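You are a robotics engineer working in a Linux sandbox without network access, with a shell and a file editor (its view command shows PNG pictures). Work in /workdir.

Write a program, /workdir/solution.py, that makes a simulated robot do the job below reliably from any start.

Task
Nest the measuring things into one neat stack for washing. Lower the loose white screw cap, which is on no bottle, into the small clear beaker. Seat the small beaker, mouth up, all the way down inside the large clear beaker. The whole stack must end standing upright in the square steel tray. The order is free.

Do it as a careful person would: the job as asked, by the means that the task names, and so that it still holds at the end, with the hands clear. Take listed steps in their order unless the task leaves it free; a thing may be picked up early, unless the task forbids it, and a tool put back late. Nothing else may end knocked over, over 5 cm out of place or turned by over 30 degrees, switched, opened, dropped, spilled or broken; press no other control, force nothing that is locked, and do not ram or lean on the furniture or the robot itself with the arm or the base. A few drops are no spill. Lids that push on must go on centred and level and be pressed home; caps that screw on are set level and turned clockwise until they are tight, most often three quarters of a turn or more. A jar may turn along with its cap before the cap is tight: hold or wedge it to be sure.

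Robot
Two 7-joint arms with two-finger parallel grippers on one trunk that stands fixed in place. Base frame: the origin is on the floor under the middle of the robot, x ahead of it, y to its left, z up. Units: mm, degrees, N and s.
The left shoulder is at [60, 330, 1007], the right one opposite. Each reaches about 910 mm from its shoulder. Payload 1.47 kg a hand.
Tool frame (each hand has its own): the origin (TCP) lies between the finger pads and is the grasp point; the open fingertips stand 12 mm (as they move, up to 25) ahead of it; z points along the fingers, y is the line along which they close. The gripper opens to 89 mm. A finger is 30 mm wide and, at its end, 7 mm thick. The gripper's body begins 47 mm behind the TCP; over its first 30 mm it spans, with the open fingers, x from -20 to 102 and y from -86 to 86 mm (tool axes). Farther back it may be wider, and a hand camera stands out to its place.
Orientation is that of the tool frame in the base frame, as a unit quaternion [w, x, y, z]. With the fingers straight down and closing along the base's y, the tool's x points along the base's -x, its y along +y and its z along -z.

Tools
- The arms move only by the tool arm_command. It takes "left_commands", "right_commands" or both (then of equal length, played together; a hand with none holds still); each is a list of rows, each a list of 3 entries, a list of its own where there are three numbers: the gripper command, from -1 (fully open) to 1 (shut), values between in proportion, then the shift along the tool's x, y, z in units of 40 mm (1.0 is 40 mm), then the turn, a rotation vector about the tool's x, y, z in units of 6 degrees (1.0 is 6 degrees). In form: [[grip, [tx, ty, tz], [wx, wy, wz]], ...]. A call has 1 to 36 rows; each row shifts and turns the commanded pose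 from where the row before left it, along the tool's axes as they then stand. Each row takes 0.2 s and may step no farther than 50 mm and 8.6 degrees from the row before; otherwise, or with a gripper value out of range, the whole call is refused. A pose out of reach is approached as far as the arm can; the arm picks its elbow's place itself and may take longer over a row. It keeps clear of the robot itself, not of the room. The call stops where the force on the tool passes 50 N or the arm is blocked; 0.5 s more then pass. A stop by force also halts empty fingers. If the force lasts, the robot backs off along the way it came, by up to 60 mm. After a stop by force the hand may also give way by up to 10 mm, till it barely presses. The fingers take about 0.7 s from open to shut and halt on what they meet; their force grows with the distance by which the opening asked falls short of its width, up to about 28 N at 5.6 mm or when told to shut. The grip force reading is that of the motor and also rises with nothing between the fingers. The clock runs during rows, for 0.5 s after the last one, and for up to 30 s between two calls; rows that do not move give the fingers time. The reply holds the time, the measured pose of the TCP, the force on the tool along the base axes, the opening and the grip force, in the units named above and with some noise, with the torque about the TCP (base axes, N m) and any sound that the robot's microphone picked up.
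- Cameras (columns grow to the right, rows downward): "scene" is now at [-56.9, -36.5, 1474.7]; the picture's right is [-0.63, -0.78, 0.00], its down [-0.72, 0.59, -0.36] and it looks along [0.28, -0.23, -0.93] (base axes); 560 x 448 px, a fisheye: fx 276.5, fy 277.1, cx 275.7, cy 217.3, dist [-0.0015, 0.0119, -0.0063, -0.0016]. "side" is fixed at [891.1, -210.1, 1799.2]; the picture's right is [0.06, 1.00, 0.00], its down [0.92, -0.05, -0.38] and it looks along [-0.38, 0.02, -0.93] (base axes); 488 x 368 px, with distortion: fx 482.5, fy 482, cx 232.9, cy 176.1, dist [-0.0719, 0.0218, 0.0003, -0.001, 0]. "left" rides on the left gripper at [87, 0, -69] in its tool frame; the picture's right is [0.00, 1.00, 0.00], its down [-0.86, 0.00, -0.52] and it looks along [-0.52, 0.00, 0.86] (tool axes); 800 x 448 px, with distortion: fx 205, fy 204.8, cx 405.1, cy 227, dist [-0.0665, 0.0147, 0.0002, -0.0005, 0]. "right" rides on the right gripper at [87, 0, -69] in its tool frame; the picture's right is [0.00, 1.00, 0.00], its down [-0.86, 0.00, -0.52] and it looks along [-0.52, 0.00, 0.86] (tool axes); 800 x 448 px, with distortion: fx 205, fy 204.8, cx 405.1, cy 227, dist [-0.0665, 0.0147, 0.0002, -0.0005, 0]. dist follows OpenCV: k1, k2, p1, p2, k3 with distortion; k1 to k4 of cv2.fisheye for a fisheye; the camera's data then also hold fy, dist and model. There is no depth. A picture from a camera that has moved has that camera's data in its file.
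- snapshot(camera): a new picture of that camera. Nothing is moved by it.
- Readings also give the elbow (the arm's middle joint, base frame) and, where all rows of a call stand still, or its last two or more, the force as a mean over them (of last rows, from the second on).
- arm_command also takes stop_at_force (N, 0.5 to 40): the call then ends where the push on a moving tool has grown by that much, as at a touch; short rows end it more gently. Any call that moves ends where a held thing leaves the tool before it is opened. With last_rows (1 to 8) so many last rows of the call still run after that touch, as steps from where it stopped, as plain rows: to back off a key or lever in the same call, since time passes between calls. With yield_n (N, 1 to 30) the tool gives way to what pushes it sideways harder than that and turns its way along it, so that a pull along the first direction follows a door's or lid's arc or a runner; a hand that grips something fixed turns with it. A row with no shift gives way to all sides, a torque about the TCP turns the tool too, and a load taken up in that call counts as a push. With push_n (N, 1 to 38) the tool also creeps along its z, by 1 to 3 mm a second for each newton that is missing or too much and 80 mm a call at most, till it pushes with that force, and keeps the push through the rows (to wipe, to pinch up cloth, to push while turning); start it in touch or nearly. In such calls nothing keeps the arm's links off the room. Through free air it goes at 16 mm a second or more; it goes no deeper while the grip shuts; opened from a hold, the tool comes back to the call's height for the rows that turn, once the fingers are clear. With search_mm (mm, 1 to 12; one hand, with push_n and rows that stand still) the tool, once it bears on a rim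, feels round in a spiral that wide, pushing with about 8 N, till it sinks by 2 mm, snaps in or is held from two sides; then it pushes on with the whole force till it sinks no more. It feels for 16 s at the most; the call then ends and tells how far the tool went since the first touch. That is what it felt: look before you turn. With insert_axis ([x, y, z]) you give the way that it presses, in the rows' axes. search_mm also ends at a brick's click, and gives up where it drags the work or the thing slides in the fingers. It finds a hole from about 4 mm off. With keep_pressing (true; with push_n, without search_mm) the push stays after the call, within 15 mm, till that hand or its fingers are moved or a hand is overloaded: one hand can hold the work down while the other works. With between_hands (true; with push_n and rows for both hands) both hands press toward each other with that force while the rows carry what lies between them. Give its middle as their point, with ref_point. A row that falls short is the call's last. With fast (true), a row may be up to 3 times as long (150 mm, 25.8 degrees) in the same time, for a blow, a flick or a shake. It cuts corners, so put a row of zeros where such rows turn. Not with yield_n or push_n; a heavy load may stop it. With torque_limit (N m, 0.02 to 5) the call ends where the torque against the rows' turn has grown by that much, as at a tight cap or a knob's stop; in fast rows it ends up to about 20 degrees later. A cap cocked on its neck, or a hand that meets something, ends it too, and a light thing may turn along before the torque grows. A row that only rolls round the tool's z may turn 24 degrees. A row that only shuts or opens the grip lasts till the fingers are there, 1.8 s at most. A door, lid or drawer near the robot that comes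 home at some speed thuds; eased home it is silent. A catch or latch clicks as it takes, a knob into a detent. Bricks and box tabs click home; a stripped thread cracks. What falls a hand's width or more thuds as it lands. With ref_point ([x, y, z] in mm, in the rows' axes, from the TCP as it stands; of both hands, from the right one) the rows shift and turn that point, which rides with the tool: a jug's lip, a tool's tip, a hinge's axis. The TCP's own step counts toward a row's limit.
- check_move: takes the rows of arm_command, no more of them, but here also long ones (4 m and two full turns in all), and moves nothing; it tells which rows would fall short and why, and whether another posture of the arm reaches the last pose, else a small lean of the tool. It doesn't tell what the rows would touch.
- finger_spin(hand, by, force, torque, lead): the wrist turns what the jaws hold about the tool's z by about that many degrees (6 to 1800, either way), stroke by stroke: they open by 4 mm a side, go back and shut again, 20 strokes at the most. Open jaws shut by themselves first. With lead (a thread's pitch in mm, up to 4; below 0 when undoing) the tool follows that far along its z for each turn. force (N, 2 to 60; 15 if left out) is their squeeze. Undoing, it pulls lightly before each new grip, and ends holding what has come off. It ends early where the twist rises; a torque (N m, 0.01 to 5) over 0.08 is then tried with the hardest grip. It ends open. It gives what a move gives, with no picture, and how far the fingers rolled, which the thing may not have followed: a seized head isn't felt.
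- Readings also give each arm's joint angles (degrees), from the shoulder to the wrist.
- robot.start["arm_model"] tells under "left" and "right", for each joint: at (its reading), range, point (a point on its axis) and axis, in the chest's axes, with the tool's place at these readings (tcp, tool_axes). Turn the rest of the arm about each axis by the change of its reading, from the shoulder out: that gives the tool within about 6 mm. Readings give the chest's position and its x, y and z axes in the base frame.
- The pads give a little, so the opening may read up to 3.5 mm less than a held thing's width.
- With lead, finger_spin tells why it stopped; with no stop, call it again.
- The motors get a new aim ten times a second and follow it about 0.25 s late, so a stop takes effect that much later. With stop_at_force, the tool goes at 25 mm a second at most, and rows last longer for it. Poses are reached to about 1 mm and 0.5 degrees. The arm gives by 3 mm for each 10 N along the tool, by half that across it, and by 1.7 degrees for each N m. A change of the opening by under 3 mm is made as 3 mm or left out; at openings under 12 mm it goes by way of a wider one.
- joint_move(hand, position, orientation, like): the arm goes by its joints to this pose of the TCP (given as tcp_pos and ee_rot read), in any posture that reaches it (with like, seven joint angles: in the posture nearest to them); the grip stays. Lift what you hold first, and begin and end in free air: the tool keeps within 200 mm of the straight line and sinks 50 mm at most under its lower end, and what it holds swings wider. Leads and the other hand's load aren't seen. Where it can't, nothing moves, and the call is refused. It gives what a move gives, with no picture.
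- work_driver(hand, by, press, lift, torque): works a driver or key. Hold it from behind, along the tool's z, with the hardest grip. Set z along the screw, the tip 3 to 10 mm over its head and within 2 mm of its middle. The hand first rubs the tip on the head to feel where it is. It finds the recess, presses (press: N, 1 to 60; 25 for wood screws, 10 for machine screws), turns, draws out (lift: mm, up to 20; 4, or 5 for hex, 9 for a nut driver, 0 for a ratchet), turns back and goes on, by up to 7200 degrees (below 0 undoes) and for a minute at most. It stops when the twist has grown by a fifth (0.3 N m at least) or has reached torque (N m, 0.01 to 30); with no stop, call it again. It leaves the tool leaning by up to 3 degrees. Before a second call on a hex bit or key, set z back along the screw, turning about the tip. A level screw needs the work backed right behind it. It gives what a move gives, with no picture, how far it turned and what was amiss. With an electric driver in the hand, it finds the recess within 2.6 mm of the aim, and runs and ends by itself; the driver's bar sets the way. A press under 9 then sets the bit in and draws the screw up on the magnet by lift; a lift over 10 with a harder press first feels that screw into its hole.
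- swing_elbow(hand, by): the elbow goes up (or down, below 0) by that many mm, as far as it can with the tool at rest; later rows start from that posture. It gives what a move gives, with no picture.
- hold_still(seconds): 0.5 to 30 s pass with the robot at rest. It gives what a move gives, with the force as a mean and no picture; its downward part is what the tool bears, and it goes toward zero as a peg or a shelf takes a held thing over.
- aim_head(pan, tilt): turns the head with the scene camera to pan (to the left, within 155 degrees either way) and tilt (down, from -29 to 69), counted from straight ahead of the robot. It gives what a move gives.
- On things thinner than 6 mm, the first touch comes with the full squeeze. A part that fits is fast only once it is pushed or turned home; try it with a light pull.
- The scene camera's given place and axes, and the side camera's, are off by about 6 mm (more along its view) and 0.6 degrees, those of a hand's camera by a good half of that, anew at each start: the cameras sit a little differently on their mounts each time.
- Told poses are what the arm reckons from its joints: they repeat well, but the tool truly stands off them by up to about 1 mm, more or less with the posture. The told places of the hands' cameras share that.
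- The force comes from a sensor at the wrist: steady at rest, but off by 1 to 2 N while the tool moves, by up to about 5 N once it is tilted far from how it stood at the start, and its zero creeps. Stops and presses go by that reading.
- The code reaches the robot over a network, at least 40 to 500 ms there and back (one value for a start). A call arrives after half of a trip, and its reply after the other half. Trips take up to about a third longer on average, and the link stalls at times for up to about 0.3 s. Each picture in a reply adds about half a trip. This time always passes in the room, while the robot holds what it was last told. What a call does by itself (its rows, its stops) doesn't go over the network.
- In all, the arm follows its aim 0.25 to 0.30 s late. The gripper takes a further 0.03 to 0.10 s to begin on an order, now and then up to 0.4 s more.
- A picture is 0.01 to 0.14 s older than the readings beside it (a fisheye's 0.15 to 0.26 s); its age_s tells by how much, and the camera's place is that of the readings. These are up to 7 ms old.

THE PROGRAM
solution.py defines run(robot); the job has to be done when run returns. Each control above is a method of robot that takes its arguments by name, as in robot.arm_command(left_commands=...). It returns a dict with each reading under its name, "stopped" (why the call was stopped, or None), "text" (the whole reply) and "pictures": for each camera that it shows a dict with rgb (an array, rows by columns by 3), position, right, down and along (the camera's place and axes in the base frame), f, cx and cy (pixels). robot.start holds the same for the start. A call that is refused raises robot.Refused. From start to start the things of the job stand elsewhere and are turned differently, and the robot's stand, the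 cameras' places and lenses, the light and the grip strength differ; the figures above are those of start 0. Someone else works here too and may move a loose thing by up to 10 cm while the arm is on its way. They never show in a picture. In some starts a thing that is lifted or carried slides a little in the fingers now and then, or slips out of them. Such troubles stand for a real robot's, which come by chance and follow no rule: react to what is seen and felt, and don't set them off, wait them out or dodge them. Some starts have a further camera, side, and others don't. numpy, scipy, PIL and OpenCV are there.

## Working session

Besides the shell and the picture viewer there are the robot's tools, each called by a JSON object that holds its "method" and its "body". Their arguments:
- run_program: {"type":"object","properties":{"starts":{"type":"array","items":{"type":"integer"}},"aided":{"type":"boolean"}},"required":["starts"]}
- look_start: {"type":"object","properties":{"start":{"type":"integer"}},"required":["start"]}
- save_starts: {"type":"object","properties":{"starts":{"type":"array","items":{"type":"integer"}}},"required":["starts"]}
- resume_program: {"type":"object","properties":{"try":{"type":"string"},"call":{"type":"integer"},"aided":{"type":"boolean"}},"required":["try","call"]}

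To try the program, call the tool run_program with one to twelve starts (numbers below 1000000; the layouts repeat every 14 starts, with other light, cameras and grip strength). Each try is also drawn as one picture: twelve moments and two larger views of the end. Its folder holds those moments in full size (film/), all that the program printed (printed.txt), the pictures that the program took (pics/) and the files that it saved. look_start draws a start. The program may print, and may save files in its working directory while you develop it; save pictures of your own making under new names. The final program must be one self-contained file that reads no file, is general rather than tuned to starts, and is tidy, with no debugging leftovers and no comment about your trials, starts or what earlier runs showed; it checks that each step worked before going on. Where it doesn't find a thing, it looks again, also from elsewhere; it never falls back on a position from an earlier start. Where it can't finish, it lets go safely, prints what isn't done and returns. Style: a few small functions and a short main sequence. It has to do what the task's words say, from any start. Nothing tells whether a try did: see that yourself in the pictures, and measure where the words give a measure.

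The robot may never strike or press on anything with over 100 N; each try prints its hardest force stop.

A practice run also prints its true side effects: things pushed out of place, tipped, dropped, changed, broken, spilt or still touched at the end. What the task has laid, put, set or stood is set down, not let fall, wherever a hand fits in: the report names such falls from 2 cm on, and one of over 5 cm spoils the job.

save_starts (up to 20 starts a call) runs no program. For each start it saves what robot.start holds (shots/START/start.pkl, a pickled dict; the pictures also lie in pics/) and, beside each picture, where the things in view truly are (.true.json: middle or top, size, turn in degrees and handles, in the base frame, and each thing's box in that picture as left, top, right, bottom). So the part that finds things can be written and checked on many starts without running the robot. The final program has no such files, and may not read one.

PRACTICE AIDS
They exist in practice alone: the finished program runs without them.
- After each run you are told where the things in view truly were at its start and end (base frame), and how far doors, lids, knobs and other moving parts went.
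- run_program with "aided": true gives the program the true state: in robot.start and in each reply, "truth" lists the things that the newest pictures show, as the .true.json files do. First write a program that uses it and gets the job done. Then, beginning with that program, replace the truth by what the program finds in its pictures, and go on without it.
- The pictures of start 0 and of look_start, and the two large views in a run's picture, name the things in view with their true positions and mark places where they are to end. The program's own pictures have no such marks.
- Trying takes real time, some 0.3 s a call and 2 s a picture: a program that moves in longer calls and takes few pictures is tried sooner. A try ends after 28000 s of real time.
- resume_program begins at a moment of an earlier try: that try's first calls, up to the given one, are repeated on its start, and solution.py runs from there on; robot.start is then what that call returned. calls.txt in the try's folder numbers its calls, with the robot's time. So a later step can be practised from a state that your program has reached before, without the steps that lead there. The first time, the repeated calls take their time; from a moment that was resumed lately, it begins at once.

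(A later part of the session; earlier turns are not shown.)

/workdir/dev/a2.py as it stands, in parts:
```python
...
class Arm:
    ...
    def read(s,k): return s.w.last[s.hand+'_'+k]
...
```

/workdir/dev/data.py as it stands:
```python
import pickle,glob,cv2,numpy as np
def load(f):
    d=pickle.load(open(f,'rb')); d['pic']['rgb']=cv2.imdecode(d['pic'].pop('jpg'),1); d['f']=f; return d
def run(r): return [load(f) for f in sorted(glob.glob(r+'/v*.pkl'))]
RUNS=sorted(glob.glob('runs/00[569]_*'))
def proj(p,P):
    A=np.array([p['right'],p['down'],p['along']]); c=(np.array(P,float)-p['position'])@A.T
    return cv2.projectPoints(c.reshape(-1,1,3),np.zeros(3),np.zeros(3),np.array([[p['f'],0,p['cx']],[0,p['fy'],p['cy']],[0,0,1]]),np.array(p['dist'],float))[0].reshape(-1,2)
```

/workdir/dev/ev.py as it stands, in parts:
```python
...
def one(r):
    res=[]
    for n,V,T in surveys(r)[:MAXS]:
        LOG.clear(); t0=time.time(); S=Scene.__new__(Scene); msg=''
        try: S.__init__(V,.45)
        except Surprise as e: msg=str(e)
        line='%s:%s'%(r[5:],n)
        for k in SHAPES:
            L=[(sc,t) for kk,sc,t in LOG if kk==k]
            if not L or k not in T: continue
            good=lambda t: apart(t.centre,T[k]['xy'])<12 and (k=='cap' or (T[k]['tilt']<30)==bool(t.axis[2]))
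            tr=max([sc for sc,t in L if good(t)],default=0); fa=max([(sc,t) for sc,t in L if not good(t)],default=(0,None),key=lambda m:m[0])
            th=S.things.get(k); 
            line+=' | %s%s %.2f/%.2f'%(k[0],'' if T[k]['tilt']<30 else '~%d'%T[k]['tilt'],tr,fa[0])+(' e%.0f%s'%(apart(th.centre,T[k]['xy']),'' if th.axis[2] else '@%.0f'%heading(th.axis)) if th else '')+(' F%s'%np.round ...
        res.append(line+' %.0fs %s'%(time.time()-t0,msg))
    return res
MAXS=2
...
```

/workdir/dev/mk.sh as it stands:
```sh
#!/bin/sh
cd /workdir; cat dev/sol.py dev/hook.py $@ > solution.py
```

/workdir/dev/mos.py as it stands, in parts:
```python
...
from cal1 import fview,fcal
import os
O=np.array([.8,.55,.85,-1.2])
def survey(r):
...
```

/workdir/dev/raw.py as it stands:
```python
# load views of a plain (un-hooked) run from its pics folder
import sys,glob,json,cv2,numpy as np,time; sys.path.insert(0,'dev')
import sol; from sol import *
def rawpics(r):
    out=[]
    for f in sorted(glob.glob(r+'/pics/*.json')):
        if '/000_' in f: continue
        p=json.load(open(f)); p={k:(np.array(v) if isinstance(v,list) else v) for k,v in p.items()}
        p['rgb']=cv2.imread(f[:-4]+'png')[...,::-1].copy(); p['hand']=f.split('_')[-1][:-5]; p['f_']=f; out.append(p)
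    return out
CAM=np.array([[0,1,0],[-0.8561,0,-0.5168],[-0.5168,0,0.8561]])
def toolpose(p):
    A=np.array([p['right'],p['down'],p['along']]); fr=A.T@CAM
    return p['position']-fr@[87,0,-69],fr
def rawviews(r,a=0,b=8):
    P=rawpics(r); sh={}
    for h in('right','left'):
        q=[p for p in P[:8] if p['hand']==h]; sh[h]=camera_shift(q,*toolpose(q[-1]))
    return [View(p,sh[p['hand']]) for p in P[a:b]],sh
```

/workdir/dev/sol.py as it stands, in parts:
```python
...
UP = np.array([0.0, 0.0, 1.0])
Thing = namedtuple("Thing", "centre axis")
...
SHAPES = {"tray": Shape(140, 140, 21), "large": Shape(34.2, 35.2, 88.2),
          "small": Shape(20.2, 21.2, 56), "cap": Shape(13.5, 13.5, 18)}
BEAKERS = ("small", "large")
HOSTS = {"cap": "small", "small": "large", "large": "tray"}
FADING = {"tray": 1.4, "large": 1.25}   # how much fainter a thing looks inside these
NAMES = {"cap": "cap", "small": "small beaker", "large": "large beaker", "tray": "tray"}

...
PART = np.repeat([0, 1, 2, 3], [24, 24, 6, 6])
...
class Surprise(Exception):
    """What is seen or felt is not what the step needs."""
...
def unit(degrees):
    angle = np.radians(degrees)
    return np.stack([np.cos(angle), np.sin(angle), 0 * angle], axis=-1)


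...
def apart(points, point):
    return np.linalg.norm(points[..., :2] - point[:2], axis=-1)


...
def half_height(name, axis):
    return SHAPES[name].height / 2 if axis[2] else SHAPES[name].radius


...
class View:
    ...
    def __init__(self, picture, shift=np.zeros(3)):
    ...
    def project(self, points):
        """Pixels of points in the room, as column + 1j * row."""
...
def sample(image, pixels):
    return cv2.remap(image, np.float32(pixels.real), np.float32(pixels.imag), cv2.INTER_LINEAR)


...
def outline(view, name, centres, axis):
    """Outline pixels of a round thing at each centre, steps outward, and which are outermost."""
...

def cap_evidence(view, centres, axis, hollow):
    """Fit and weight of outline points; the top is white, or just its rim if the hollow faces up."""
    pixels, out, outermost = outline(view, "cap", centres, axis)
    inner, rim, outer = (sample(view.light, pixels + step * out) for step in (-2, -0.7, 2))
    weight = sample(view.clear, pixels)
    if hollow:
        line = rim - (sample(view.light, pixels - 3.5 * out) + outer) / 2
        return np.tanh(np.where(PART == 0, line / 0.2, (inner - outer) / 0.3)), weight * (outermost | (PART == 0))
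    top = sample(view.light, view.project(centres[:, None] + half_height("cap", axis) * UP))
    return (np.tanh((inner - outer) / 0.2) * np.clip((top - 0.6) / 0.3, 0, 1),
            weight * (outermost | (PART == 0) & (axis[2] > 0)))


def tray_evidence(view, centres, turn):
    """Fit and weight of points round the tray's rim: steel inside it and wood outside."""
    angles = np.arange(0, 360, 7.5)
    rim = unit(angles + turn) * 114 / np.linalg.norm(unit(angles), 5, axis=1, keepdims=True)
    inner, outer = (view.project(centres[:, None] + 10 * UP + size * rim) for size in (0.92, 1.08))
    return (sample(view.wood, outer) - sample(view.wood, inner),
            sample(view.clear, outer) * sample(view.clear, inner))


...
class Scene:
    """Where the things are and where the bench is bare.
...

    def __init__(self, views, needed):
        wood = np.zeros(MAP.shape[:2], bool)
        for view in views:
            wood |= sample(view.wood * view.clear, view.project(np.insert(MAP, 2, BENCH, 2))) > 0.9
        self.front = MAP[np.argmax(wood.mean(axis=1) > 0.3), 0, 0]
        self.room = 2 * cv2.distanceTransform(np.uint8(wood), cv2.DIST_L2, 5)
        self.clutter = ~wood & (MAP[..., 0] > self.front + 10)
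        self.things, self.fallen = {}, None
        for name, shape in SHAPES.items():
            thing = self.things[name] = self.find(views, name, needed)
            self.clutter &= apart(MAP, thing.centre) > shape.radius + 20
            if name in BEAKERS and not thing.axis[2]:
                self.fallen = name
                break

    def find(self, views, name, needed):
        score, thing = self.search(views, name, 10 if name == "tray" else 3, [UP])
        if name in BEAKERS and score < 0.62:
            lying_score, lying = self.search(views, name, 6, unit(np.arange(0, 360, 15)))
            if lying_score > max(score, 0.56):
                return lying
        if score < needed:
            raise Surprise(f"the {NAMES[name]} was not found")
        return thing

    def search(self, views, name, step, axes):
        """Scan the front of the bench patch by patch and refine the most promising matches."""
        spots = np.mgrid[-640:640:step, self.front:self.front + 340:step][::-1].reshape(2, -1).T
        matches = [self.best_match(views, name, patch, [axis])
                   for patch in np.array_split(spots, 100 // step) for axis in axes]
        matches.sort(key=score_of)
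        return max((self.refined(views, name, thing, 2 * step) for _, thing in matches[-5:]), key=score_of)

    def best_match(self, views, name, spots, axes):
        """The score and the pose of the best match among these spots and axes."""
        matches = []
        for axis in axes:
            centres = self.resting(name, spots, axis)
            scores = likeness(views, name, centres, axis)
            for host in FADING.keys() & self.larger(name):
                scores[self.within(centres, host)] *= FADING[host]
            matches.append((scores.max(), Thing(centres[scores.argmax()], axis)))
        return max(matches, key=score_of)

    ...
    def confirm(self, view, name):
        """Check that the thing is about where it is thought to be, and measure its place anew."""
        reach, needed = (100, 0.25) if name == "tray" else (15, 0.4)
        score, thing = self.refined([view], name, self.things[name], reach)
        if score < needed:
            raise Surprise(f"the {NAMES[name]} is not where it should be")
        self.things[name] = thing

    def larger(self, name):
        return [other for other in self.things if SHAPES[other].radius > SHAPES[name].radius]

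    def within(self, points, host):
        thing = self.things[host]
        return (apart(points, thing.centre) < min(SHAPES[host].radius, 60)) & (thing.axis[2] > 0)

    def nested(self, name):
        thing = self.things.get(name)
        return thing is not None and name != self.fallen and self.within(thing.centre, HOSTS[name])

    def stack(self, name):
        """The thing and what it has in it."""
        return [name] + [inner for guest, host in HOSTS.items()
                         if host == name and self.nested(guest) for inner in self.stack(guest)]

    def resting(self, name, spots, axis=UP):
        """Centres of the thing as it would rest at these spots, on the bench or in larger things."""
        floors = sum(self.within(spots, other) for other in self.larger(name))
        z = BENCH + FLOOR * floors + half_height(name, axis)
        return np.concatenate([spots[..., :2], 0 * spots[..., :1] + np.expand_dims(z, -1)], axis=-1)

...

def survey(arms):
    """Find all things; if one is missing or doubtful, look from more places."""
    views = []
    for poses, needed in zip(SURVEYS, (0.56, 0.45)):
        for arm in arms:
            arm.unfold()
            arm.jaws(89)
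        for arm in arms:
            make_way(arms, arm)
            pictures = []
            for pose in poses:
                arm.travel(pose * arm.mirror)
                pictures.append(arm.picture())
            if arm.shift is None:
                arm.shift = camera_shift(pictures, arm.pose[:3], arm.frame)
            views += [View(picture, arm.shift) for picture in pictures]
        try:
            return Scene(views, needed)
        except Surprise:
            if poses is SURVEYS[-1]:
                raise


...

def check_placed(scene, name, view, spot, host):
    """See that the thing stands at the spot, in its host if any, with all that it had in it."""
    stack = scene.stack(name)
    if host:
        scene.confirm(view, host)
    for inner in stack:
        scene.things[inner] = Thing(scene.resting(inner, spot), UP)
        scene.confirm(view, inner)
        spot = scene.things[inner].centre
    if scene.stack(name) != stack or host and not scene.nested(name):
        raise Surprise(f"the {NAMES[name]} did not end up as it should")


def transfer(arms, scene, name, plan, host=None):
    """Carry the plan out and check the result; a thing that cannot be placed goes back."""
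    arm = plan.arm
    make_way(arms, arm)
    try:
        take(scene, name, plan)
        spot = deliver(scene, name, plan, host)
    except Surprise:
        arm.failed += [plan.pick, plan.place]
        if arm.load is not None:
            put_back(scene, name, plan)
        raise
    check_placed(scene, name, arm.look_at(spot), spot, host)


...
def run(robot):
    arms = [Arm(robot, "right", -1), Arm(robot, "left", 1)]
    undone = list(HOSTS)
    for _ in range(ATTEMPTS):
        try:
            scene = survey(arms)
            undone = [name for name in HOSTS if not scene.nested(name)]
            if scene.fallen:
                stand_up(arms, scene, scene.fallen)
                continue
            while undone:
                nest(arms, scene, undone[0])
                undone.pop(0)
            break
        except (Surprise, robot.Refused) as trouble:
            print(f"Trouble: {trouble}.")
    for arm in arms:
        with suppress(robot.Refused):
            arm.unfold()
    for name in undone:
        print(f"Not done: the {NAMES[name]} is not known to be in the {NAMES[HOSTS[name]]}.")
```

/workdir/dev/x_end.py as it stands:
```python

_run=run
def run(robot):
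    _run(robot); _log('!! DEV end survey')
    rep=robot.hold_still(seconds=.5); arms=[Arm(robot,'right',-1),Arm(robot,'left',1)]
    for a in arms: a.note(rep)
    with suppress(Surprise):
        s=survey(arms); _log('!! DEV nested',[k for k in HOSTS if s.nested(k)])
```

```bash
cd /workdir && python3 - <<'EOF'
s=open('dev/sol.py').read()
def rep(a,b):
    global s
    assert s.count(a)==1,(s.count(a),a); s=s.replace(a,b)
a=s.index('def cap_evidence'); b=s.index('def tray_evidence')
s=s[:a]+'''def cap_evidence(view, centres, axis, hollow):
    """Fit and weight of outline points; the top is white, or only its rim where the hollow faces up."""
    pixels, out, outermost = outline(view, "cap", centres, axis)
    inner, rim, outer = (sample(view.light, pixels + step * out) for step in (-2.5, -0.7, 2))
    if hollow:
        fit = np.tanh(np.where(PART == 0, (rim - (inner + outer) / 2) / 0.1, (inner - outer) / 0.15))
    else:
        top = sample(view.light, view.project(centres[:, None] + half_height("cap", axis) * UP))
        fit = np.tanh((inner - outer) / 0.2) * np.clip((top - 0.6) / 0.3, 0, 1)
    return fit, sample(view.clear, pixels) * (outermost | (PART == 0) & (axis[2] > 0))


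'''.replace('(-2.5, -0.7, 2)','(-2, -0.7, 2)').replace('rim - (inner + outer) / 2','rim - (sample(view.light, pixels - 3 * out) + outer) / 2')+s[b:]
s=s.replace('''        fit = np.tanh(np.where(PART == 0, (rim - (sample(view.light, pixels - 3 * out) + outer) / 2) / 0.1, (inner - outer) / 0.15))
''','''        line = sample(view.light, pixels - 0.7 * out) - (sample(view.light, pixels - 3 * out) + outer) / 2
        fit = np.tanh(np.where(PART == 0, line / 0.1, (inner - outer) / 0.15))
''').replace('''inner, rim, outer = (sample(view.light, pixels + step * out) for step in (-2, -0.7, 2))''','''inner, outer = (sample(view.light, pixels + step * out) for step in (-2, 2))''')
rep('def __init__(self, views, needed):','def __init__(self, views, needed, done):')
rep('self.find(views, name, needed)\n','self.find(views, name, needed, name in done)\n')
a=s.index('    def find(self'); b=s.index('    def search(self')
s=s[:a]+'''    def find(self, views, name, needed, put_away):
        """What was put into its host shows faintly there, so it is in it unless it is seen elsewhere."""
        score, thing = self.search(views, name, 10 if name == "tray" else 3, [UP])
        if put_away and score < CLEAR_MATCH:
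            return Thing(self.resting(name, self.things[HOSTS[name]].centre), UP)
        if name in BEAKERS and score < CLEAR_MATCH:
            lying_score, lying = self.search(views, name, 6, unit(np.arange(0, 360, 15)))
            if lying_score > max(score + 0.1, CLEAR_MATCH):
                return lying
        if score < needed:
            raise Surprise(f"the {NAMES[name]} was not found")
        return thing

'''+s[b:]
rep('''            for host in FADING.keys() & self.larger(name):
                scores[self.within(centres, host)] *= FADING[host]
''','''            for host in self.larger(name):
                scores[self.within(centres, host)] *= FADING[host]
                scores[self.clashes(name, centres, axis, host)] = 0
''')
rep('''FADING = {"tray": 1.4, "large": 1.25}   # how much fainter a thing looks inside these
''','''FADING = {"tray": 1.4, "large": 1.25, "small": 1.0}     # how much fainter a thing looks inside these
CLEAR_MATCH = 0.6   # a likeness that only the thing itself reaches
''')
rep('''    def nested(self, name):''','''    def clashes(self, name, centres, axis, host):
        """Where the thing would cut through the wall of a standing beaker."""
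        beyond = apart(centres, self.things[host].centre) - SHAPES[host].radius
        fits = (beyond < 3 - SHAPES[name].radius) & (name == "cap" or axis[2] > 0)
        return (beyond < SHAPES[name].radius - 6) & ~fits & (host in BEAKERS)

    def nested(self, name):''')
rep('''        reach, needed = (100, 0.25) if name == "tray" else (15, 0.4)
''','''        reach, needed = {"tray": (100, 0.25), "cap": (15, 0.55)}.get(name, (15, 0.4))
''')
rep('def survey(arms):','def survey(arms, done):')
rep('(0.56, 0.45)','(0.55, 0.4)')
rep('Scene(views, needed)','Scene(views, needed, done)')
rep('scene = survey(arms)','scene = survey(arms, HOSTS.keys() - set(undone))')
a=s.index('def check_placed'); b=s.index('def transfer')
s=s[:a]+'''def check_placed(scene, name, view, spot, host):
    """See that the thing stands at the spot, in its host if any; what it had in it has come along."""
    contents = scene.stack(name)[1:]
    if host:
        scene.confirm(view, host)
    scene.things[name] = Thing(scene.resting(name, spot), UP)
    scene.confirm(view, name)
    for inner in contents:
        scene.things[inner] = Thing(scene.resting(inner, scene.things[name].centre), UP)
    if host and not scene.nested(name):
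        raise Surprise(f"the {NAMES[name]} is not in the {NAMES[host]}")


'''+s[b:]
open('dev/sol.py','w').write(s)
e=open('dev/ev.py').read().replace('S.__init__(V,.45)','S.__init__(V,.4,())').replace('[:MAXS]','[MINS:MAXS]').replace('MAXS=2','import os\nMINS,MAXS=map(int,os.environ.get("S","0,2").split(","))'); open('dev/ev.py','w').write(e)
e=open('dev/x_end.py').read().replace('survey(arms)','survey(arms,())'); open('dev/x_end.py','w').write(e)
EOF
OMP_NUM_THREADS=1 OPENBLAS_NUM_THREADS=1 S=0,4 timeout 575 python3 dev/ev.py 016 017
```

```text
016_start32:001 | t 0.71/0.35 e5 | l 0.76/0.28 e2 | s 0.70/0.43 e1 | c 0.84/0.46 e1 26s 
016_start32:010 | t 0.72/0.34 e4 | l 0.77/0.29 e2 | s 0.71/0.43 e2 | c~180 0.89/0.46 e2 28s 
016_start33:001 | t 0.66/0.20 e7 | l 0.72/0.32 e1 | s 0.85/0.48 e1 | c 0.86/0.41 e3 26s 
016_start33:010 | t 0.67/0.20 e6 | l 0.74/0.33 e1 | s 0.84/0.47 e0 | c 0.89/0.41 e2 28s 
016_start33:019 | t 0.67/0.21 e6 | l 0.75/0.31 e1 | s 0.85/0.47 e0 | c~180 0.86/0.42 e1 29s 
016_start34:001 | t 0.77/0.22 e3 | l 0.73/0.29 e0 | s 0.82/0.48 e1 | c 0.88/0.48 e3 28s 
016_start34:010 | t 0.77/0.22 e3 | l 0.73/0.28 e0 | s 0.81/0.50 e1 | c 0.90/0.46 e3 28s 
016_start34:019 | t 0.77/0.22 e1 | l 0.73/0.30 e1 | s 0.80/0.49 e1 | c 0.00/0.91 e60 F[576 334] BAD 28s 
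016_start35:001 | t 0.78/0.34 e7 | l 0.75/0.35 e1 | s 0.84/0.46 e1 | c 0.91/0.48 e3 28s 
016_start35:010 | t 0.79/0.24 e7 | l 0.77/0.34 e1 | s 0.84/0.46 e1 | c 0.91/0.48 e3 28s 
017_start36:001 | t 0.83/0.31 e1 | l 0.72/0.27 e0 | s 0.75/0.42 e1 | c 0.86/0.44 e3 30s 
017_start36:012 | t 0.84/0.36 e0 | l 0.70/0.28 e1 | s~88 0.80/0.41 e2@-82 44s 
017_start36:022 | t 0.84/0.30 e2 | l 0.69/0.28 e0 | s 0.74/0.41 e2 | c 0.82/0.44 e1 30s 
017_start37:001 | t 0.65/0.25 e2 | l 0.63/0.30 e2 | s 0.64/0.46 e2 | c 0.86/0.46 e4 30s 
017_start37:010 | t 0.65/0.20 e5 | l 0.61/0.33 e2 | s 0.64/0.44 e1 | c 0.89/0.46 e3 29s 
017_start37:021 | t 0.66/0.21 e4 | l 0.63/0.33 e2 | s~88 0.69/0.45 e1@143 44s 
017_start37:031 | t 0.65/0.21 e3 | l 0.62/0.33 e2 | s 0.81/0.45 e2 | c 0.77/0.45 e2 28s 
017_start38:001 | t 0.71/0.24 e5 | l 0.65/0.38 e3 | s 0.68/0.45 e2 | c 0.90/0.45 e3 29s 
017_start38:010 | t 0.70/0.23 e5 | l 0.65/0.38 e4 | s 0.64/0.44 e2 | c~177 0.71/0.44 e2 29s 
017_start38:019 | t 0.71/0.23 e5 | l 0.64/0.39 e3 | s 0.65/0.43 e2 | c~180 0.00/0.63 e17 F[716 191] BAD 29s 
017_start39:001 | t 0.72/0.35 e2 | l 0.65/0.27 e4 | s 0.73/0.49 e3 | c 0.89/0.42 e5 29s 
017_start39:012 | t 0.72/0.31 e3 | l 0.63/0.27 e3 | s 0.76/0.48 e3 | c 0.80/0.41 e5 29s 
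017_start39:026 | t 0.72/0.34 e3 | l 0.74/0.27 e1 | s 0.99/0.35 e2 | c 0.82/0.42 e4 29s 
017_start40:001 | t 0.79/0.37 e4 | l 0.66/0.30 e1 | s 0.79/0.44 e2 | c 0.89/0.42 e3 29s 
017_start40:010 | t 0.79/0.21 e2 | l 0.71/0.28 e1 | s 0.78/0.44 e2 | c 0.88/0.42 e2 29s 
017_start40:022 | t 0.79/0.38 e4 | l 0.69/0.29 e1 | s 0.78/0.45 e2 | c 0.71/0.41 e3 28s 
017_start41:001 | t 0.72/0.20 e2 | l 0.68/0.28 e1 | s 0.60/0.37 e3 | c 0.84/0.39 e3 30s 
017_start41:013 | t 0.73/0.17 e2 | l 0.67/0.27 e1 | s 0.66/0.36 e1 | c 0.76/0.39 e3 28s 
017_start41:027 | t 0.73/0.32 e3 | l 0.57/0.40 e1 | s 0.50/0.39 e1 F[788  78] | c 0.71/0.39 e2 90s 
```

```bash
cd /workdir && sh dev/mk.sh
```

```text
(no output)
```

{"method": "run_program", "body": {"starts": [42,43,44,45,46,47,48,49,50,51,52,53], "aided": true}}

```text
start 42: the program ran to its end; ended at 287 s after 117 calls; force stops 0; side effects: none; picture: runs/018_start42/film.png
truly, at the start (base frame, mm): spare screw cap middle [658.0, -67.0, 789.0], turned -155.0 degrees; beaker small top [622.0, 25.0, 784.0], turned 69.0 degrees; small beaker middle [622.0, 25.0, 808.0], turned 69.0 degrees; beaker top [739.0, 0.0, 784.0], turned -53.0 degrees; large beaker middle [739.0, 0.0, 824.0], turned -53.0 degrees; drip tray top [673.0, -447.0, 784.0], turned -98.0 degrees; drip tray middle [673.0, -447.0, 791.0], turned -98.0 degrees
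truly, at the end (base frame, mm): spare screw cap middle [689.0, -449.0, 801.0], turned -83.0 degrees; beaker small top [691.0, -448.0, 792.0], turned -153.0 degrees; small beaker middle [691.0, -448.0, 816.0], turned -153.0 degrees; beaker top [684.0, -454.0, 788.0], turned -94.0 degrees; large beaker middle [684.0, -454.0, 828.0], turned -94.0 degrees; drip tray top [673.0, -447.0, 784.0], turned -98.0 degrees; drip tray middle [673.0, -447.0, 791.0], turned -98.0 degrees; short treatment pump middle [853.0, 435.0, 848.0], turned -78.0 degrees
truly, parts that move: clear square bottle pump head slides from 0 (shut) to 5 (open) mm: -0 at the start, -0 to -0 on the way, -0 at the end; clear lotion sample bottle pump head slides from 0 (shut) to 5 (open) mm: -0 at the start, -0 to -0 on the way, -0 at the end; clear round bottle pump head slides from 0 (shut) to 5 (open) mm: -0 at the start, -0 to -0 on the way, -0 at the end; first spare pump head slides from 0 (shut) to 5 (open) mm: -0 at the start, -0 to -0 on the way, -0 at the end
Trouble: the large beaker is not where it should be.

start 43: the program ran to its end; ended at 167 s after 83 calls; force stops 0; side effects: none; picture: runs/018_start43/film.png
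truly, at the start (base frame, mm): spare screw cap middle [743.0, 274.0, 789.0], turned -37.0 degrees; beaker small top [547.0, 150.0, 784.0], turned -121.0 degrees; small beaker middle [547.0, 150.0, 808.0], turned -121.0 degrees; beaker top [662.0, 19.0, 784.0], turned 74.0 degrees; large beaker middle [662.0, 19.0, 824.0], turned 74.0 degrees; drip tray top [653.0, -241.0, 784.0], turned -155.0 degrees
truly, at the end (base frame, mm): spare screw cap middle [663.0, -253.0, 801.0], turned -90.0 degrees; beaker small top [661.0, -252.0, 792.0], turned -153.0 degrees; small beaker middle [661.0, -252.0, 816.0], turned -153.0 degrees; beaker top [663.0, -242.0, 788.0], turned 52.0 degrees; large beaker middle [663.0, -242.0, 828.0], turned 52.0 degrees; drip tray top [653.0, -241.0, 784.0], turned -155.0 degrees; drip tray middle [653.0, -241.0, 791.0], turned -155.0 degrees; overcap middle [803.0, 535.0, 914.0], turned -78.0 degrees; clear square bottle pump head middle [803.0, 535.0, 916.0], slid to -0.0 (shut 0.0, open 5.0); short treatment pump middle [803.0, 535.0, 848.0], turned -78.0 degrees; stirring paddle middle [746.0, -560.0, 784.0], turned -87.0 degrees; overcap middle [700.0, -750.0, 923.0], turned -90.0 degrees; clear lotion sample bottle pump head middle [700.0, -750.0, 925.0], slid to -0.0 (shut 0.0, open 5.0); square bottle middle [803.0, 535.0, 838.0], turned -78.0 degrees; treatment pump middle [700.0, -750.0, 853.0], turned -90.0 degrees
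truly, parts that move: clear lotion sample bottle pump head slides from 0 (shut) to 5 (open) mm: -0 at the start, -0 to -0 on the way, -0 at the end; clear square bottle pump head slides from 0 (shut) to 5 (open) mm: -0 at the start, -0 to -0 on the way, -0 at the end; clear round bottle pump head slides from 0 (shut) to 5 (open) mm: -0 at the start, -0 to -0 on the way, -0 at the end; brown slim bottle pump head slides from 0 (shut) to 5 (open) mm: -0 at the start, -0 to -0 on the way, -0 at the end; scale tare key slides from 0 (shut) to 2 (open) mm: -0 at the start, -0 to -0 on the way, -0 at the end

start 44: the program ran to its end; ended at 160 s after 83 calls; force stops 0; side effects: none; picture: runs/018_start44/film.png
truly, at the start (base frame, mm): spare screw cap middle [725.0, 505.0, 789.0], turned 27.0 degrees; beaker small top [544.0, 369.0, 784.0], turned 19.0 degrees; small beaker middle [544.0, 369.0, 808.0], turned 19.0 degrees; beaker top [648.0, -4.0, 784.0], turned -129.0 degrees; large beaker middle [648.0, -4.0, 824.0], turned -129.0 degrees; drip tray top [639.0, -195.0, 784.0], turned 89.0 degrees; drip tray middle [639.0, -195.0, 791.0], turned 89.0 degrees
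truly, at the end (base frame, mm): spare screw cap middle [629.0, -204.0, 801.0], turned -33.0 degrees; beaker small top [629.0, -202.0, 792.0], turned -34.0 degrees; small beaker middle [629.0, -202.0, 816.0], turned -34.0 degrees; beaker top [629.0, -196.0, 788.0], turned -145.0 degrees; large beaker middle [629.0, -196.0, 828.0], turned -145.0 degrees; drip tray top [639.0, -195.0, 784.0], turned 89.0 degrees; overcap middle [803.0, 485.0, 914.0], turned -78.0 degrees; clear square bottle pump head middle [803.0, 485.0, 916.0], slid to -0.0 (shut 0.0, open 5.0); short treatment pump middle [803.0, 485.0, 848.0], turned -78.0 degrees; drip tray middle [639.0, -195.0, 791.0], turned 89.0 degrees; square bottle middle [803.0, 485.0, 838.0], turned -78.0 degrees; stirring paddle middle [786.0, -508.0, 784.0], turned -87.0 degrees
truly, parts that move: clear square bottle pump head slides from 0 (shut) to 5 (open) mm: -0 at the start, -0 to -0 on the way, -0 at the end; clear lotion sample bottle pump head slides from 0 (shut) to 5 (open) mm: -0 at the start, -0 to -0 on the way, -0 at the end; clear round bottle pump head slides from 0 (shut) to 5 (open) mm: -0 at the start, -0 to -0 on the way, -0 at the end; brown slim bottle pump head slides from 0 (shut) to 5 (open) mm: -0 at the start, -0 to -0 on the way, -0 at the end; brown large bottle pump head slides from 0 (shut) to 5 (open) mm: -0 at the start, -0 to -0 on the way, -0 at the end

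start 45: the program ran to its end; ended at 155 s after 84 calls; force stops 0; side effects: none; picture: runs/018_start45/film.png
truly, at the start (base frame, mm): spare screw cap middle [585.0, 205.0, 789.0], turned -24.0 degrees; beaker small top [714.0, 177.0, 784.0], turned 136.0 degrees; small beaker middle [714.0, 177.0, 808.0], turned 136.0 degrees; beaker top [622.0, -73.0, 784.0], turned 107.0 degrees; large beaker middle [622.0, -73.0, 824.0], turned 107.0 degrees; drip tray top [750.0, -398.0, 784.0], turned -96.0 degrees
truly, at the end (base frame, mm): spare screw cap middle [749.0, -402.0, 801.0], turned -78.0 degrees; beaker small top [747.0, -399.0, 792.0], turned 79.0 degrees; small beaker middle [747.0, -399.0, 816.0], turned 79.0 degrees; beaker top [751.0, -395.0, 788.0], turned 73.0 degrees; large beaker middle [751.0, -395.0, 828.0], turned 73.0 degrees; drip tray top [750.0, -398.0, 784.0], turned -96.0 degrees; drip tray middle [750.0, -398.0, 791.0], turned -96.0 degrees; overcap middle [853.0, 435.0, 914.0], turned -78.0 degrees; clear square bottle pump head middle [853.0, 435.0, 916.0], slid to -0.0 (shut 0.0, open 5.0); short treatment pump middle [853.0, 435.0, 848.0], turned -78.0 degrees
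truly, parts that move: clear square bottle pump head slides from 0 (shut) to 5 (open) mm: -0 at the start, -0 to -0 on the way, -0 at the end; clear lotion sample bottle pump head slides from 0 (shut) to 5 (open) mm: -0 at the start, -0 to -0 on the way, -0 at the end; clear round bottle pump head slides from 0 (shut) to 5 (open) mm: -0 at the start, -0 to -0 on the way, -0 at the end; first spare pump head slides from 0 (shut) to 5 (open) mm: -0 at the start, -0 to -0 on the way, -0 at the end

start 46: the program ran to its end; ended at 150 s after 80 calls; force stops 0; side effects: none; picture: runs/018_start46/film.png
truly, at the start (base frame, mm): spare screw cap middle [579.0, 157.0, 789.0], turned -46.0 degrees; beaker small top [633.0, 378.0, 784.0], turned -34.0 degrees; small beaker middle [633.0, 378.0, 808.0], turned -34.0 degrees; beaker top [613.0, 279.0, 784.0], turned -79.0 degrees; large beaker middle [613.0, 279.0, 824.0], turned -79.0 degrees; drip tray top [612.0, -206.0, 784.0], turned -79.0 degrees
truly, at the end (base frame, mm): spare screw cap middle [617.0, -211.0, 801.0], turned -85.0 degrees; beaker small top [618.0, -211.0, 792.0], turned -84.0 degrees; small beaker middle [618.0, -211.0, 816.0], turned -84.0 degrees; beaker top [618.0, -203.0, 788.0], turned -117.0 degrees; large beaker middle [618.0, -203.0, 828.0], turned -117.0 degrees; drip tray top [612.0, -206.0, 784.0], turned -79.0 degrees; overcap middle [803.0, 435.0, 914.0], turned -78.0 degrees; clear square bottle pump head middle [803.0, 435.0, 916.0], slid to -0.0 (shut 0.0, open 5.0); drip tray middle [612.0, -206.0, 791.0], turned -79.0 degrees; short treatment pump middle [803.0, 435.0, 848.0], turned -78.0 degrees; square bottle middle [803.0, 435.0, 838.0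], turned -78.0 degrees; stirring paddle middle [786.0, -507.0, 784.0], turned -87.0 degrees
truly, parts that move: clear square bottle pump head slides from 0 (shut) to 5 (open) mm: -0 at the start, -0 to -0 on the way, -0 at the end; clear lotion sample bottle pump head slides from 0 (shut) to 5 (open) mm: -0 at the start, -0 to -0 on the way, -0 at the end; clear round bottle pump head slides from 0 (shut) to 5 (open) mm: -0 at the start, -0 to -0 on the way, -0 at the end; brown slim bottle pump head slides from 0 (shut) to 5 (open) mm: -0 at the start, -0 to -0 on the way, -0 at the end; first spare pump head slides from 0 (shut) to 5 (open) mm: -0 at the start, -0 to -0 on the way, -0 at the end

start 47: the program ran to its end; ended at 380 s after 160 calls; force stops 0; side effects: none; picture: runs/018_start47/film.png
truly, at the start (base frame, mm): spare screw cap middle [645.0, 414.0, 789.0], turned -128.0 degrees; beaker small top [528.0, 70.0, 784.0], turned 71.0 degrees; small beaker middle [528.0, 70.0, 808.0], turned 71.0 degrees; beaker top [672.0, 317.0, 784.0], turned -141.0 degrees; large beaker middle [672.0, 317.0, 824.0], turned -141.0 degrees; drip tray top [620.0, -138.0, 784.0], turned -57.0 degrees
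truly, at the end (base frame, mm): spare screw cap middle [628.0, -133.0, 801.0], turned 67.0 degrees; beaker small top [626.0, -135.0, 792.0], turned 164.0 degrees; small beaker middle [626.0, -135.0, 816.0], turned 164.0 degrees; beaker top [618.0, -140.0, 788.0], turned -69.0 degrees; large beaker middle [618.0, -140.0, 828.0], turned -69.0 degrees; drip tray top [620.0, -138.0, 784.0], turned -57.0 degrees; overcap middle [803.0, 485.0, 914.0], turned -78.0 degrees; clear square bottle pump head middle [803.0, 485.0, 916.0], slid to -0.0 (shut 0.0, open 5.0); short treatment pump middle [803.0, 485.0, 848.0], turned -78.0 degrees; square bottle middle [803.0, 485.0, 838.0], turned -78.0 degrees; drip tray middle [620.0, -138.0, 791.0], turned -57.0 degrees; stirring paddle middle [785.0, -525.0, 784.0], turned -87.0 degrees
truly, parts that move: clear square bottle pump head slides from 0 (shut) to 5 (open) mm: -0 at the start, -0 to -0 on the way, -0 at the end; clear lotion sample bottle pump head slides from 0 (shut) to 5 (open) mm: -0 at the start, -0 to -0 on the way, -0 at the end; clear round bottle pump head slides from 0 (shut) to 5 (open) mm: -0 at the start, -0 to -0 on the way, -0 at the end; first spare pump head slides from 0 (shut) to 5 (open) mm: -0 at the start, -0 to -0 on the way, -0 at the end
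Trouble: the large beaker is not where it should be.

start 48: the program ran to its end; ended at 266 s after 129 calls; force stops 0; side effects: none; picture: runs/018_start48/film.png
truly, at the start (base frame, mm): spare screw cap middle [674.0, 403.0, 789.0], turned 5.0 degrees; beaker small top [591.0, 241.0, 784.0], turned 102.0 degrees; small beaker middle [591.0, 241.0, 808.0], turned 102.0 degrees; beaker top [719.0, -8.0, 784.0], turned -95.0 degrees; large beaker middle [719.0, -8.0, 824.0], turned -95.0 degrees; drip tray top [646.0, -271.0, 784.0], turned 91.0 degrees
truly, at the end (base frame, mm): spare screw cap middle [635.0, -279.0, 801.0], turned -16.0 degrees; beaker small top [634.0, -278.0, 792.0], turned 66.0 degrees; small beaker middle [634.0, -278.0, 816.0], turned 66.0 degrees; beaker top [636.0, -271.0, 788.0], turned -131.0 degrees; large beaker middle [636.0, -271.0, 828.0], turned -131.0 degrees; drip tray top [646.0, -271.0, 784.0], turned 91.0 degrees; drip tray middle [646.0, -271.0, 791.0], turned 91.0 degrees; overcap middle [803.0, 435.0, 914.0], turned -78.0 degrees; clear square bottle pump head middle [803.0, 435.0, 916.0], slid to -0.0 (shut 0.0, open 5.0); short treatment pump middle [803.0, 435.0, 848.0], turned -78.0 degrees; square bottle middle [803.0, 435.0, 838.0], turned -78.0 degrees
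truly, parts that move: clear square bottle pump head slides from 0 (shut) to 5 (open) mm: -0 at the start, -0 to -0 on the way, -0 at the end; clear lotion sample bottle pump head slides from 0 (shut) to 5 (open) mm: -0 at the start, -0 to -0 on the way, -0 at the end; clear round bottle pump head slides from 0 (shut) to 5 (open) mm: -0 at the start, -0 to -0 on the way, -0 at the end; first spare pump head slides from 0 (shut) to 5 (open) mm: -0 at the start, -0 to -0 on the way, -0 at the end; brown slim bottle pump head slides from 0 (shut) to 5 (open) mm: -0 at the start, -0 to -0 on the way, -0 at the end
Trouble: the thing slipped out of the fingers.

start 49: the program ran to its end; ended at 251 s after 129 calls; force stops 0; side effects: none; picture: runs/018_start49/film.png
truly, at the start (base frame, mm): spare screw cap middle [664.0, 324.0, 789.0], turned 22.0 degrees; beaker small top [617.0, -61.0, 784.0], turned 49.0 degrees; small beaker middle [617.0, -61.0, 808.0], turned 49.0 degrees; beaker top [703.0, 29.0, 784.0], turned -74.0 degrees; large beaker middle [703.0, 29.0, 824.0], turned -74.0 degrees; drip tray top [622.0, -319.0, 784.0], turned 10.0 degrees
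truly, at the end (base frame, mm): spare screw cap middle [619.0, -329.0, 801.0], turned -1.0 degrees; beaker small top [619.0, -327.0, 792.0], turned 27.0 degrees; small beaker middle [619.0, -327.0, 816.0], turned 27.0 degrees; beaker top [626.0, -321.0, 788.0], turned -118.0 degrees; large beaker middle [626.0, -321.0, 828.0], turned -118.0 degrees; drip tray top [622.0, -319.0, 784.0], turned 10.0 degrees; drip tray middle [622.0, -319.0, 791.0], turned 10.0 degrees; overcap middle [803.0, 435.0, 914.0], turned -78.0 degrees; clear square bottle pump head middle [803.0, 435.0, 916.0], slid to -0.0 (shut 0.0, open 5.0); short treatment pump middle [803.0, 435.0, 848.0], turned -78.0 degrees; square bottle middle [803.0, 435.0, 838.0], turned -78.0 degrees
truly, parts that move: clear square bottle pump head slides from 0 (shut) to 5 (open) mm: -0 at the start, -0 to -0 on the way, -0 at the end; clear lotion sample bottle pump head slides from 0 (shut) to 5 (open) mm: -0 at the start, -0 to -0 on the way, -0 at the end; clear round bottle pump head slides from 0 (shut) to 5 (open) mm: -0 at the start, -0 to -0 on the way, -0 at the end; first spare pump head slides from 0 (shut) to 5 (open) mm: -0 at the start, -0 to -0 on the way, -0 at the end; third spare pump head slides from 0 (shut) to 5 (open) mm: -0 at the start, -0 to -0 on the way, -0 at the end
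Trouble: the thing slipped out of the fingers.

start 50: the program ran to its end; ended at 225 s after 110 calls; force stops 0; side effects: none; picture: runs/018_start50/film.png
truly, at the start (base frame, mm): spare screw cap middle [682.0, 421.0, 789.0], turned 20.0 degrees; beaker small top [635.0, 303.0, 784.0], turned 22.0 degrees; small beaker middle [635.0, 303.0, 808.0], turned 22.0 degrees; beaker top [654.0, 146.0, 784.0], turned -19.0 degrees; large beaker middle [654.0, 146.0, 824.0], turned -19.0 degrees; drip tray top [685.0, -177.0, 784.0], turned -107.0 degrees; drip tray middle [685.0, -177.0, 791.0], turned -107.0 degrees
truly, at the end (base frame, mm): spare screw cap middle [692.0, -176.0, 801.0], turned 9.0 degrees; beaker small top [692.0, -175.0, 792.0], turned 3.0 degrees; small beaker middle [692.0, -175.0, 816.0], turned 3.0 degrees; beaker top [691.0, -167.0, 788.0], turned -42.0 degrees; large beaker middle [691.0, -167.0, 828.0], turned -42.0 degrees; drip tray top [685.0, -177.0, 784.0], turned -107.0 degrees; overcap middle [853.0, 535.0, 914.0], turned -78.0 degrees; clear square bottle pump head middle [853.0, 535.0, 916.0], slid to -0.0 (shut 0.0, open 5.0); drip tray middle [685.0, -177.0, 791.0], turned -107.0 degrees; short treatment pump middle [853.0, 535.0, 848.0], turned -78.0 degrees
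truly, parts that move: clear square bottle pump head slides from 0 (shut) to 5 (open) mm: -0 at the start, -0 to -0 on the way, -0 at the end; clear lotion sample bottle pump head slides from 0 (shut) to 5 (open) mm: -0 at the start, -0 to -0 on the way, -0 at the end; clear round bottle pump head slides from 0 (shut) to 5 (open) mm: -0 at the start, -0 to -0 on the way, -0 at the end
Trouble: the cap is not where it should be.

start 51: the program ran to its end; ended at 153 s after 83 calls; force stops 0; side effects: none; picture: runs/018_start51/film.png
truly, at the start (base frame, mm): spare screw cap middle [717.0, 191.0, 789.0], turned -93.0 degrees; beaker small top [631.0, 8.0, 784.0], turned 18.0 degrees; small beaker middle [631.0, 8.0, 808.0], turned 18.0 degrees; beaker top [622.0, 276.0, 784.0], turned 26.0 degrees; large beaker middle [622.0, 276.0, 824.0], turned 26.0 degrees; drip tray top [615.0, -196.0, 784.0], turned -106.0 degrees; drip tray middle [615.0, -196.0, 791.0], turned -106.0 degrees
truly, at the end (base frame, mm): spare screw cap middle [618.0, -205.0, 801.0], turned 163.0 degrees; beaker small top [618.0, -203.0, 792.0], turned 3.0 degrees; small beaker middle [618.0, -203.0, 816.0], turned 3.0 degrees; beaker top [616.0, -194.0, 788.0], turned -11.0 degrees; large beaker middle [616.0, -194.0, 828.0], turned -11.0 degrees; drip tray top [615.0, -196.0, 784.0], turned -106.0 degrees; short treatment pump middle [803.0, 485.0, 848.0], turned -78.0 degrees; drip tray middle [615.0, -196.0, 791.0], turned -106.0 degrees; square bottle middle [803.0, 485.0, 838.0], turned -78.0 degrees
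truly, parts that move: clear square bottle pump head slides from 0 (shut) to 5 (open) mm: -0 at the start, -0 to -0 on the way, -0 at the end; clear lotion sample bottle pump head slides from 0 (shut) to 5 (open) mm: -0 at the start, -0 to -0 on the way, -0 at the end; clear round bottle pump head slides from 0 (shut) to 5 (open) mm: -0 at the start, -0 to -0 on the way, -0 at the end; brown slim bottle pump head slides from 0 (shut) to 5 (open) mm: -0 at the start, -0 to -0 on the way, -0 at the end

start 52: the program ran to its end; ended at 157 s after 81 calls; force stops 0; side effects: none; picture: runs/018_start52/film.png
truly, at the start (base frame, mm): spare screw cap middle [666.0, 253.0, 789.0], turned 47.0 degrees; beaker small top [594.0, 299.0, 784.0], turned 175.0 degrees; small beaker middle [594.0, 299.0, 808.0], turned 175.0 degrees; beaker top [663.0, 118.0, 784.0], turned -114.0 degrees; large beaker middle [663.0, 118.0, 824.0], turned -114.0 degrees; drip tray top [631.0, -193.0, 784.0], turned -49.0 degrees; drip tray middle [631.0, -193.0, 791.0], turned -49.0 degrees
truly, at the end (base frame, mm): spare screw cap middle [635.0, -196.0, 801.0], turned -103.0 degrees; beaker small top [633.0, -193.0, 792.0], turned 129.0 degrees; small beaker middle [633.0, -193.0, 816.0], turned 129.0 degrees; beaker top [633.0, -186.0, 788.0], turned -139.0 degrees; large beaker middle [633.0, -186.0, 828.0], turned -139.0 degrees; drip tray top [631.0, -193.0, 784.0], turned -49.0 degrees; overcap middle [803.0, 485.0, 914.0], turned -78.0 degrees; clear square bottle pump head middle [803.0, 485.0, 916.0], slid to -0.0 (shut 0.0, open 5.0); short treatment pump middle [803.0, 485.0, 848.0], turned -78.0 degrees; drip tray middle [631.0, -193.0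, 791.0], turned -49.0 degrees; square bottle middle [803.0, 485.0, 838.0], turned -78.0 degrees; stirring paddle middle [736.0, -610.0, 784.0], turned -87.0 degrees
truly, parts that move: clear square bottle pump head slides from 0 (shut) to 5 (open) mm: -0 at the start, -0 to -0 on the way, -0 at the end; clear lotion sample bottle pump head slides from 0 (shut) to 5 (open) mm: -0 at the start, -0 to -0 on the way, -0 at the end; clear round bottle pump head slides from 0 (shut) to 5 (open) mm: -0 at the start, -0 to -0 on the way, -0 at the end; brown slim bottle pump head slides from 0 (shut) to 5 (open) mm: -0 at the start, -0 to -0 on the way, -0 at the end; first spare pump head slides from 0 (shut) to 5 (open) mm: -0 at the start, -0 to -0 on the way, -0 at the end

start 53: the program ran to its end; ended at 144 s after 80 calls; force stops 0; side effects: none; picture: runs/018_start53/film.png
truly, at the start (base frame, mm): spare screw cap middle [570.0, 359.0, 789.0], turned 82.0 degrees; beaker small top [600.0, 165.0, 784.0], turned -70.0 degrees; small beaker middle [600.0, 165.0, 808.0], turned -70.0 degrees; beaker top [697.0, 250.0, 784.0], turned 109.0 degrees; large beaker middle [697.0, 250.0, 824.0], turned 109.0 degrees; drip tray top [617.0, -164.0, 784.0], turned 26.0 degrees
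truly, at the end (base frame, mm): spare screw cap middle [615.0, -173.0, 801.0], turned 29.0 degrees; beaker small top [617.0, -170.0, 792.0], turned -99.0 degrees; small beaker middle [617.0, -170.0, 816.0], turned -99.0 degrees; beaker top [616.0, -161.0, 788.0], turned 70.0 degrees; large beaker middle [616.0, -161.0, 828.0], turned 70.0 degrees; drip tray top [617.0, -164.0, 784.0], turned 26.0 degrees; overcap middle [803.0, 485.0, 914.0], turned -78.0 degrees; clear square bottle pump head middle [803.0, 485.0, 916.0], slid to -0.0 (shut 0.0, open 5.0); short treatment pump middle [803.0, 485.0, 848.0], turned -78.0 degrees; drip tray middle [617.0, -164.0, 791.0], turned 26.0 degrees; square bottle middle [803.0, 485.0, 838.0], turned -78.0 degrees; stirring paddle middle [786.0, -473.0, 784.0], turned -87.0 degrees
truly, parts that move: clear square bottle pump head slides from 0 (shut) to 5 (open) mm: -0 at the start, -0 to -0 on the way, -0 at the end; clear lotion sample bottle pump head slides from 0 (shut) to 5 (open) mm: -0 at the start, -0 to -0 on the way, -0 at the end; clear round bottle pump head slides from 0 (shut) to 5 (open) mm: -0 at the start, -0 to -0 on the way, -0 at the end; brown slim bottle pump head slides from 0 (shut) to 5 (open) mm: -0 at the start, -0 to -0 on the way, -0 at the end
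```

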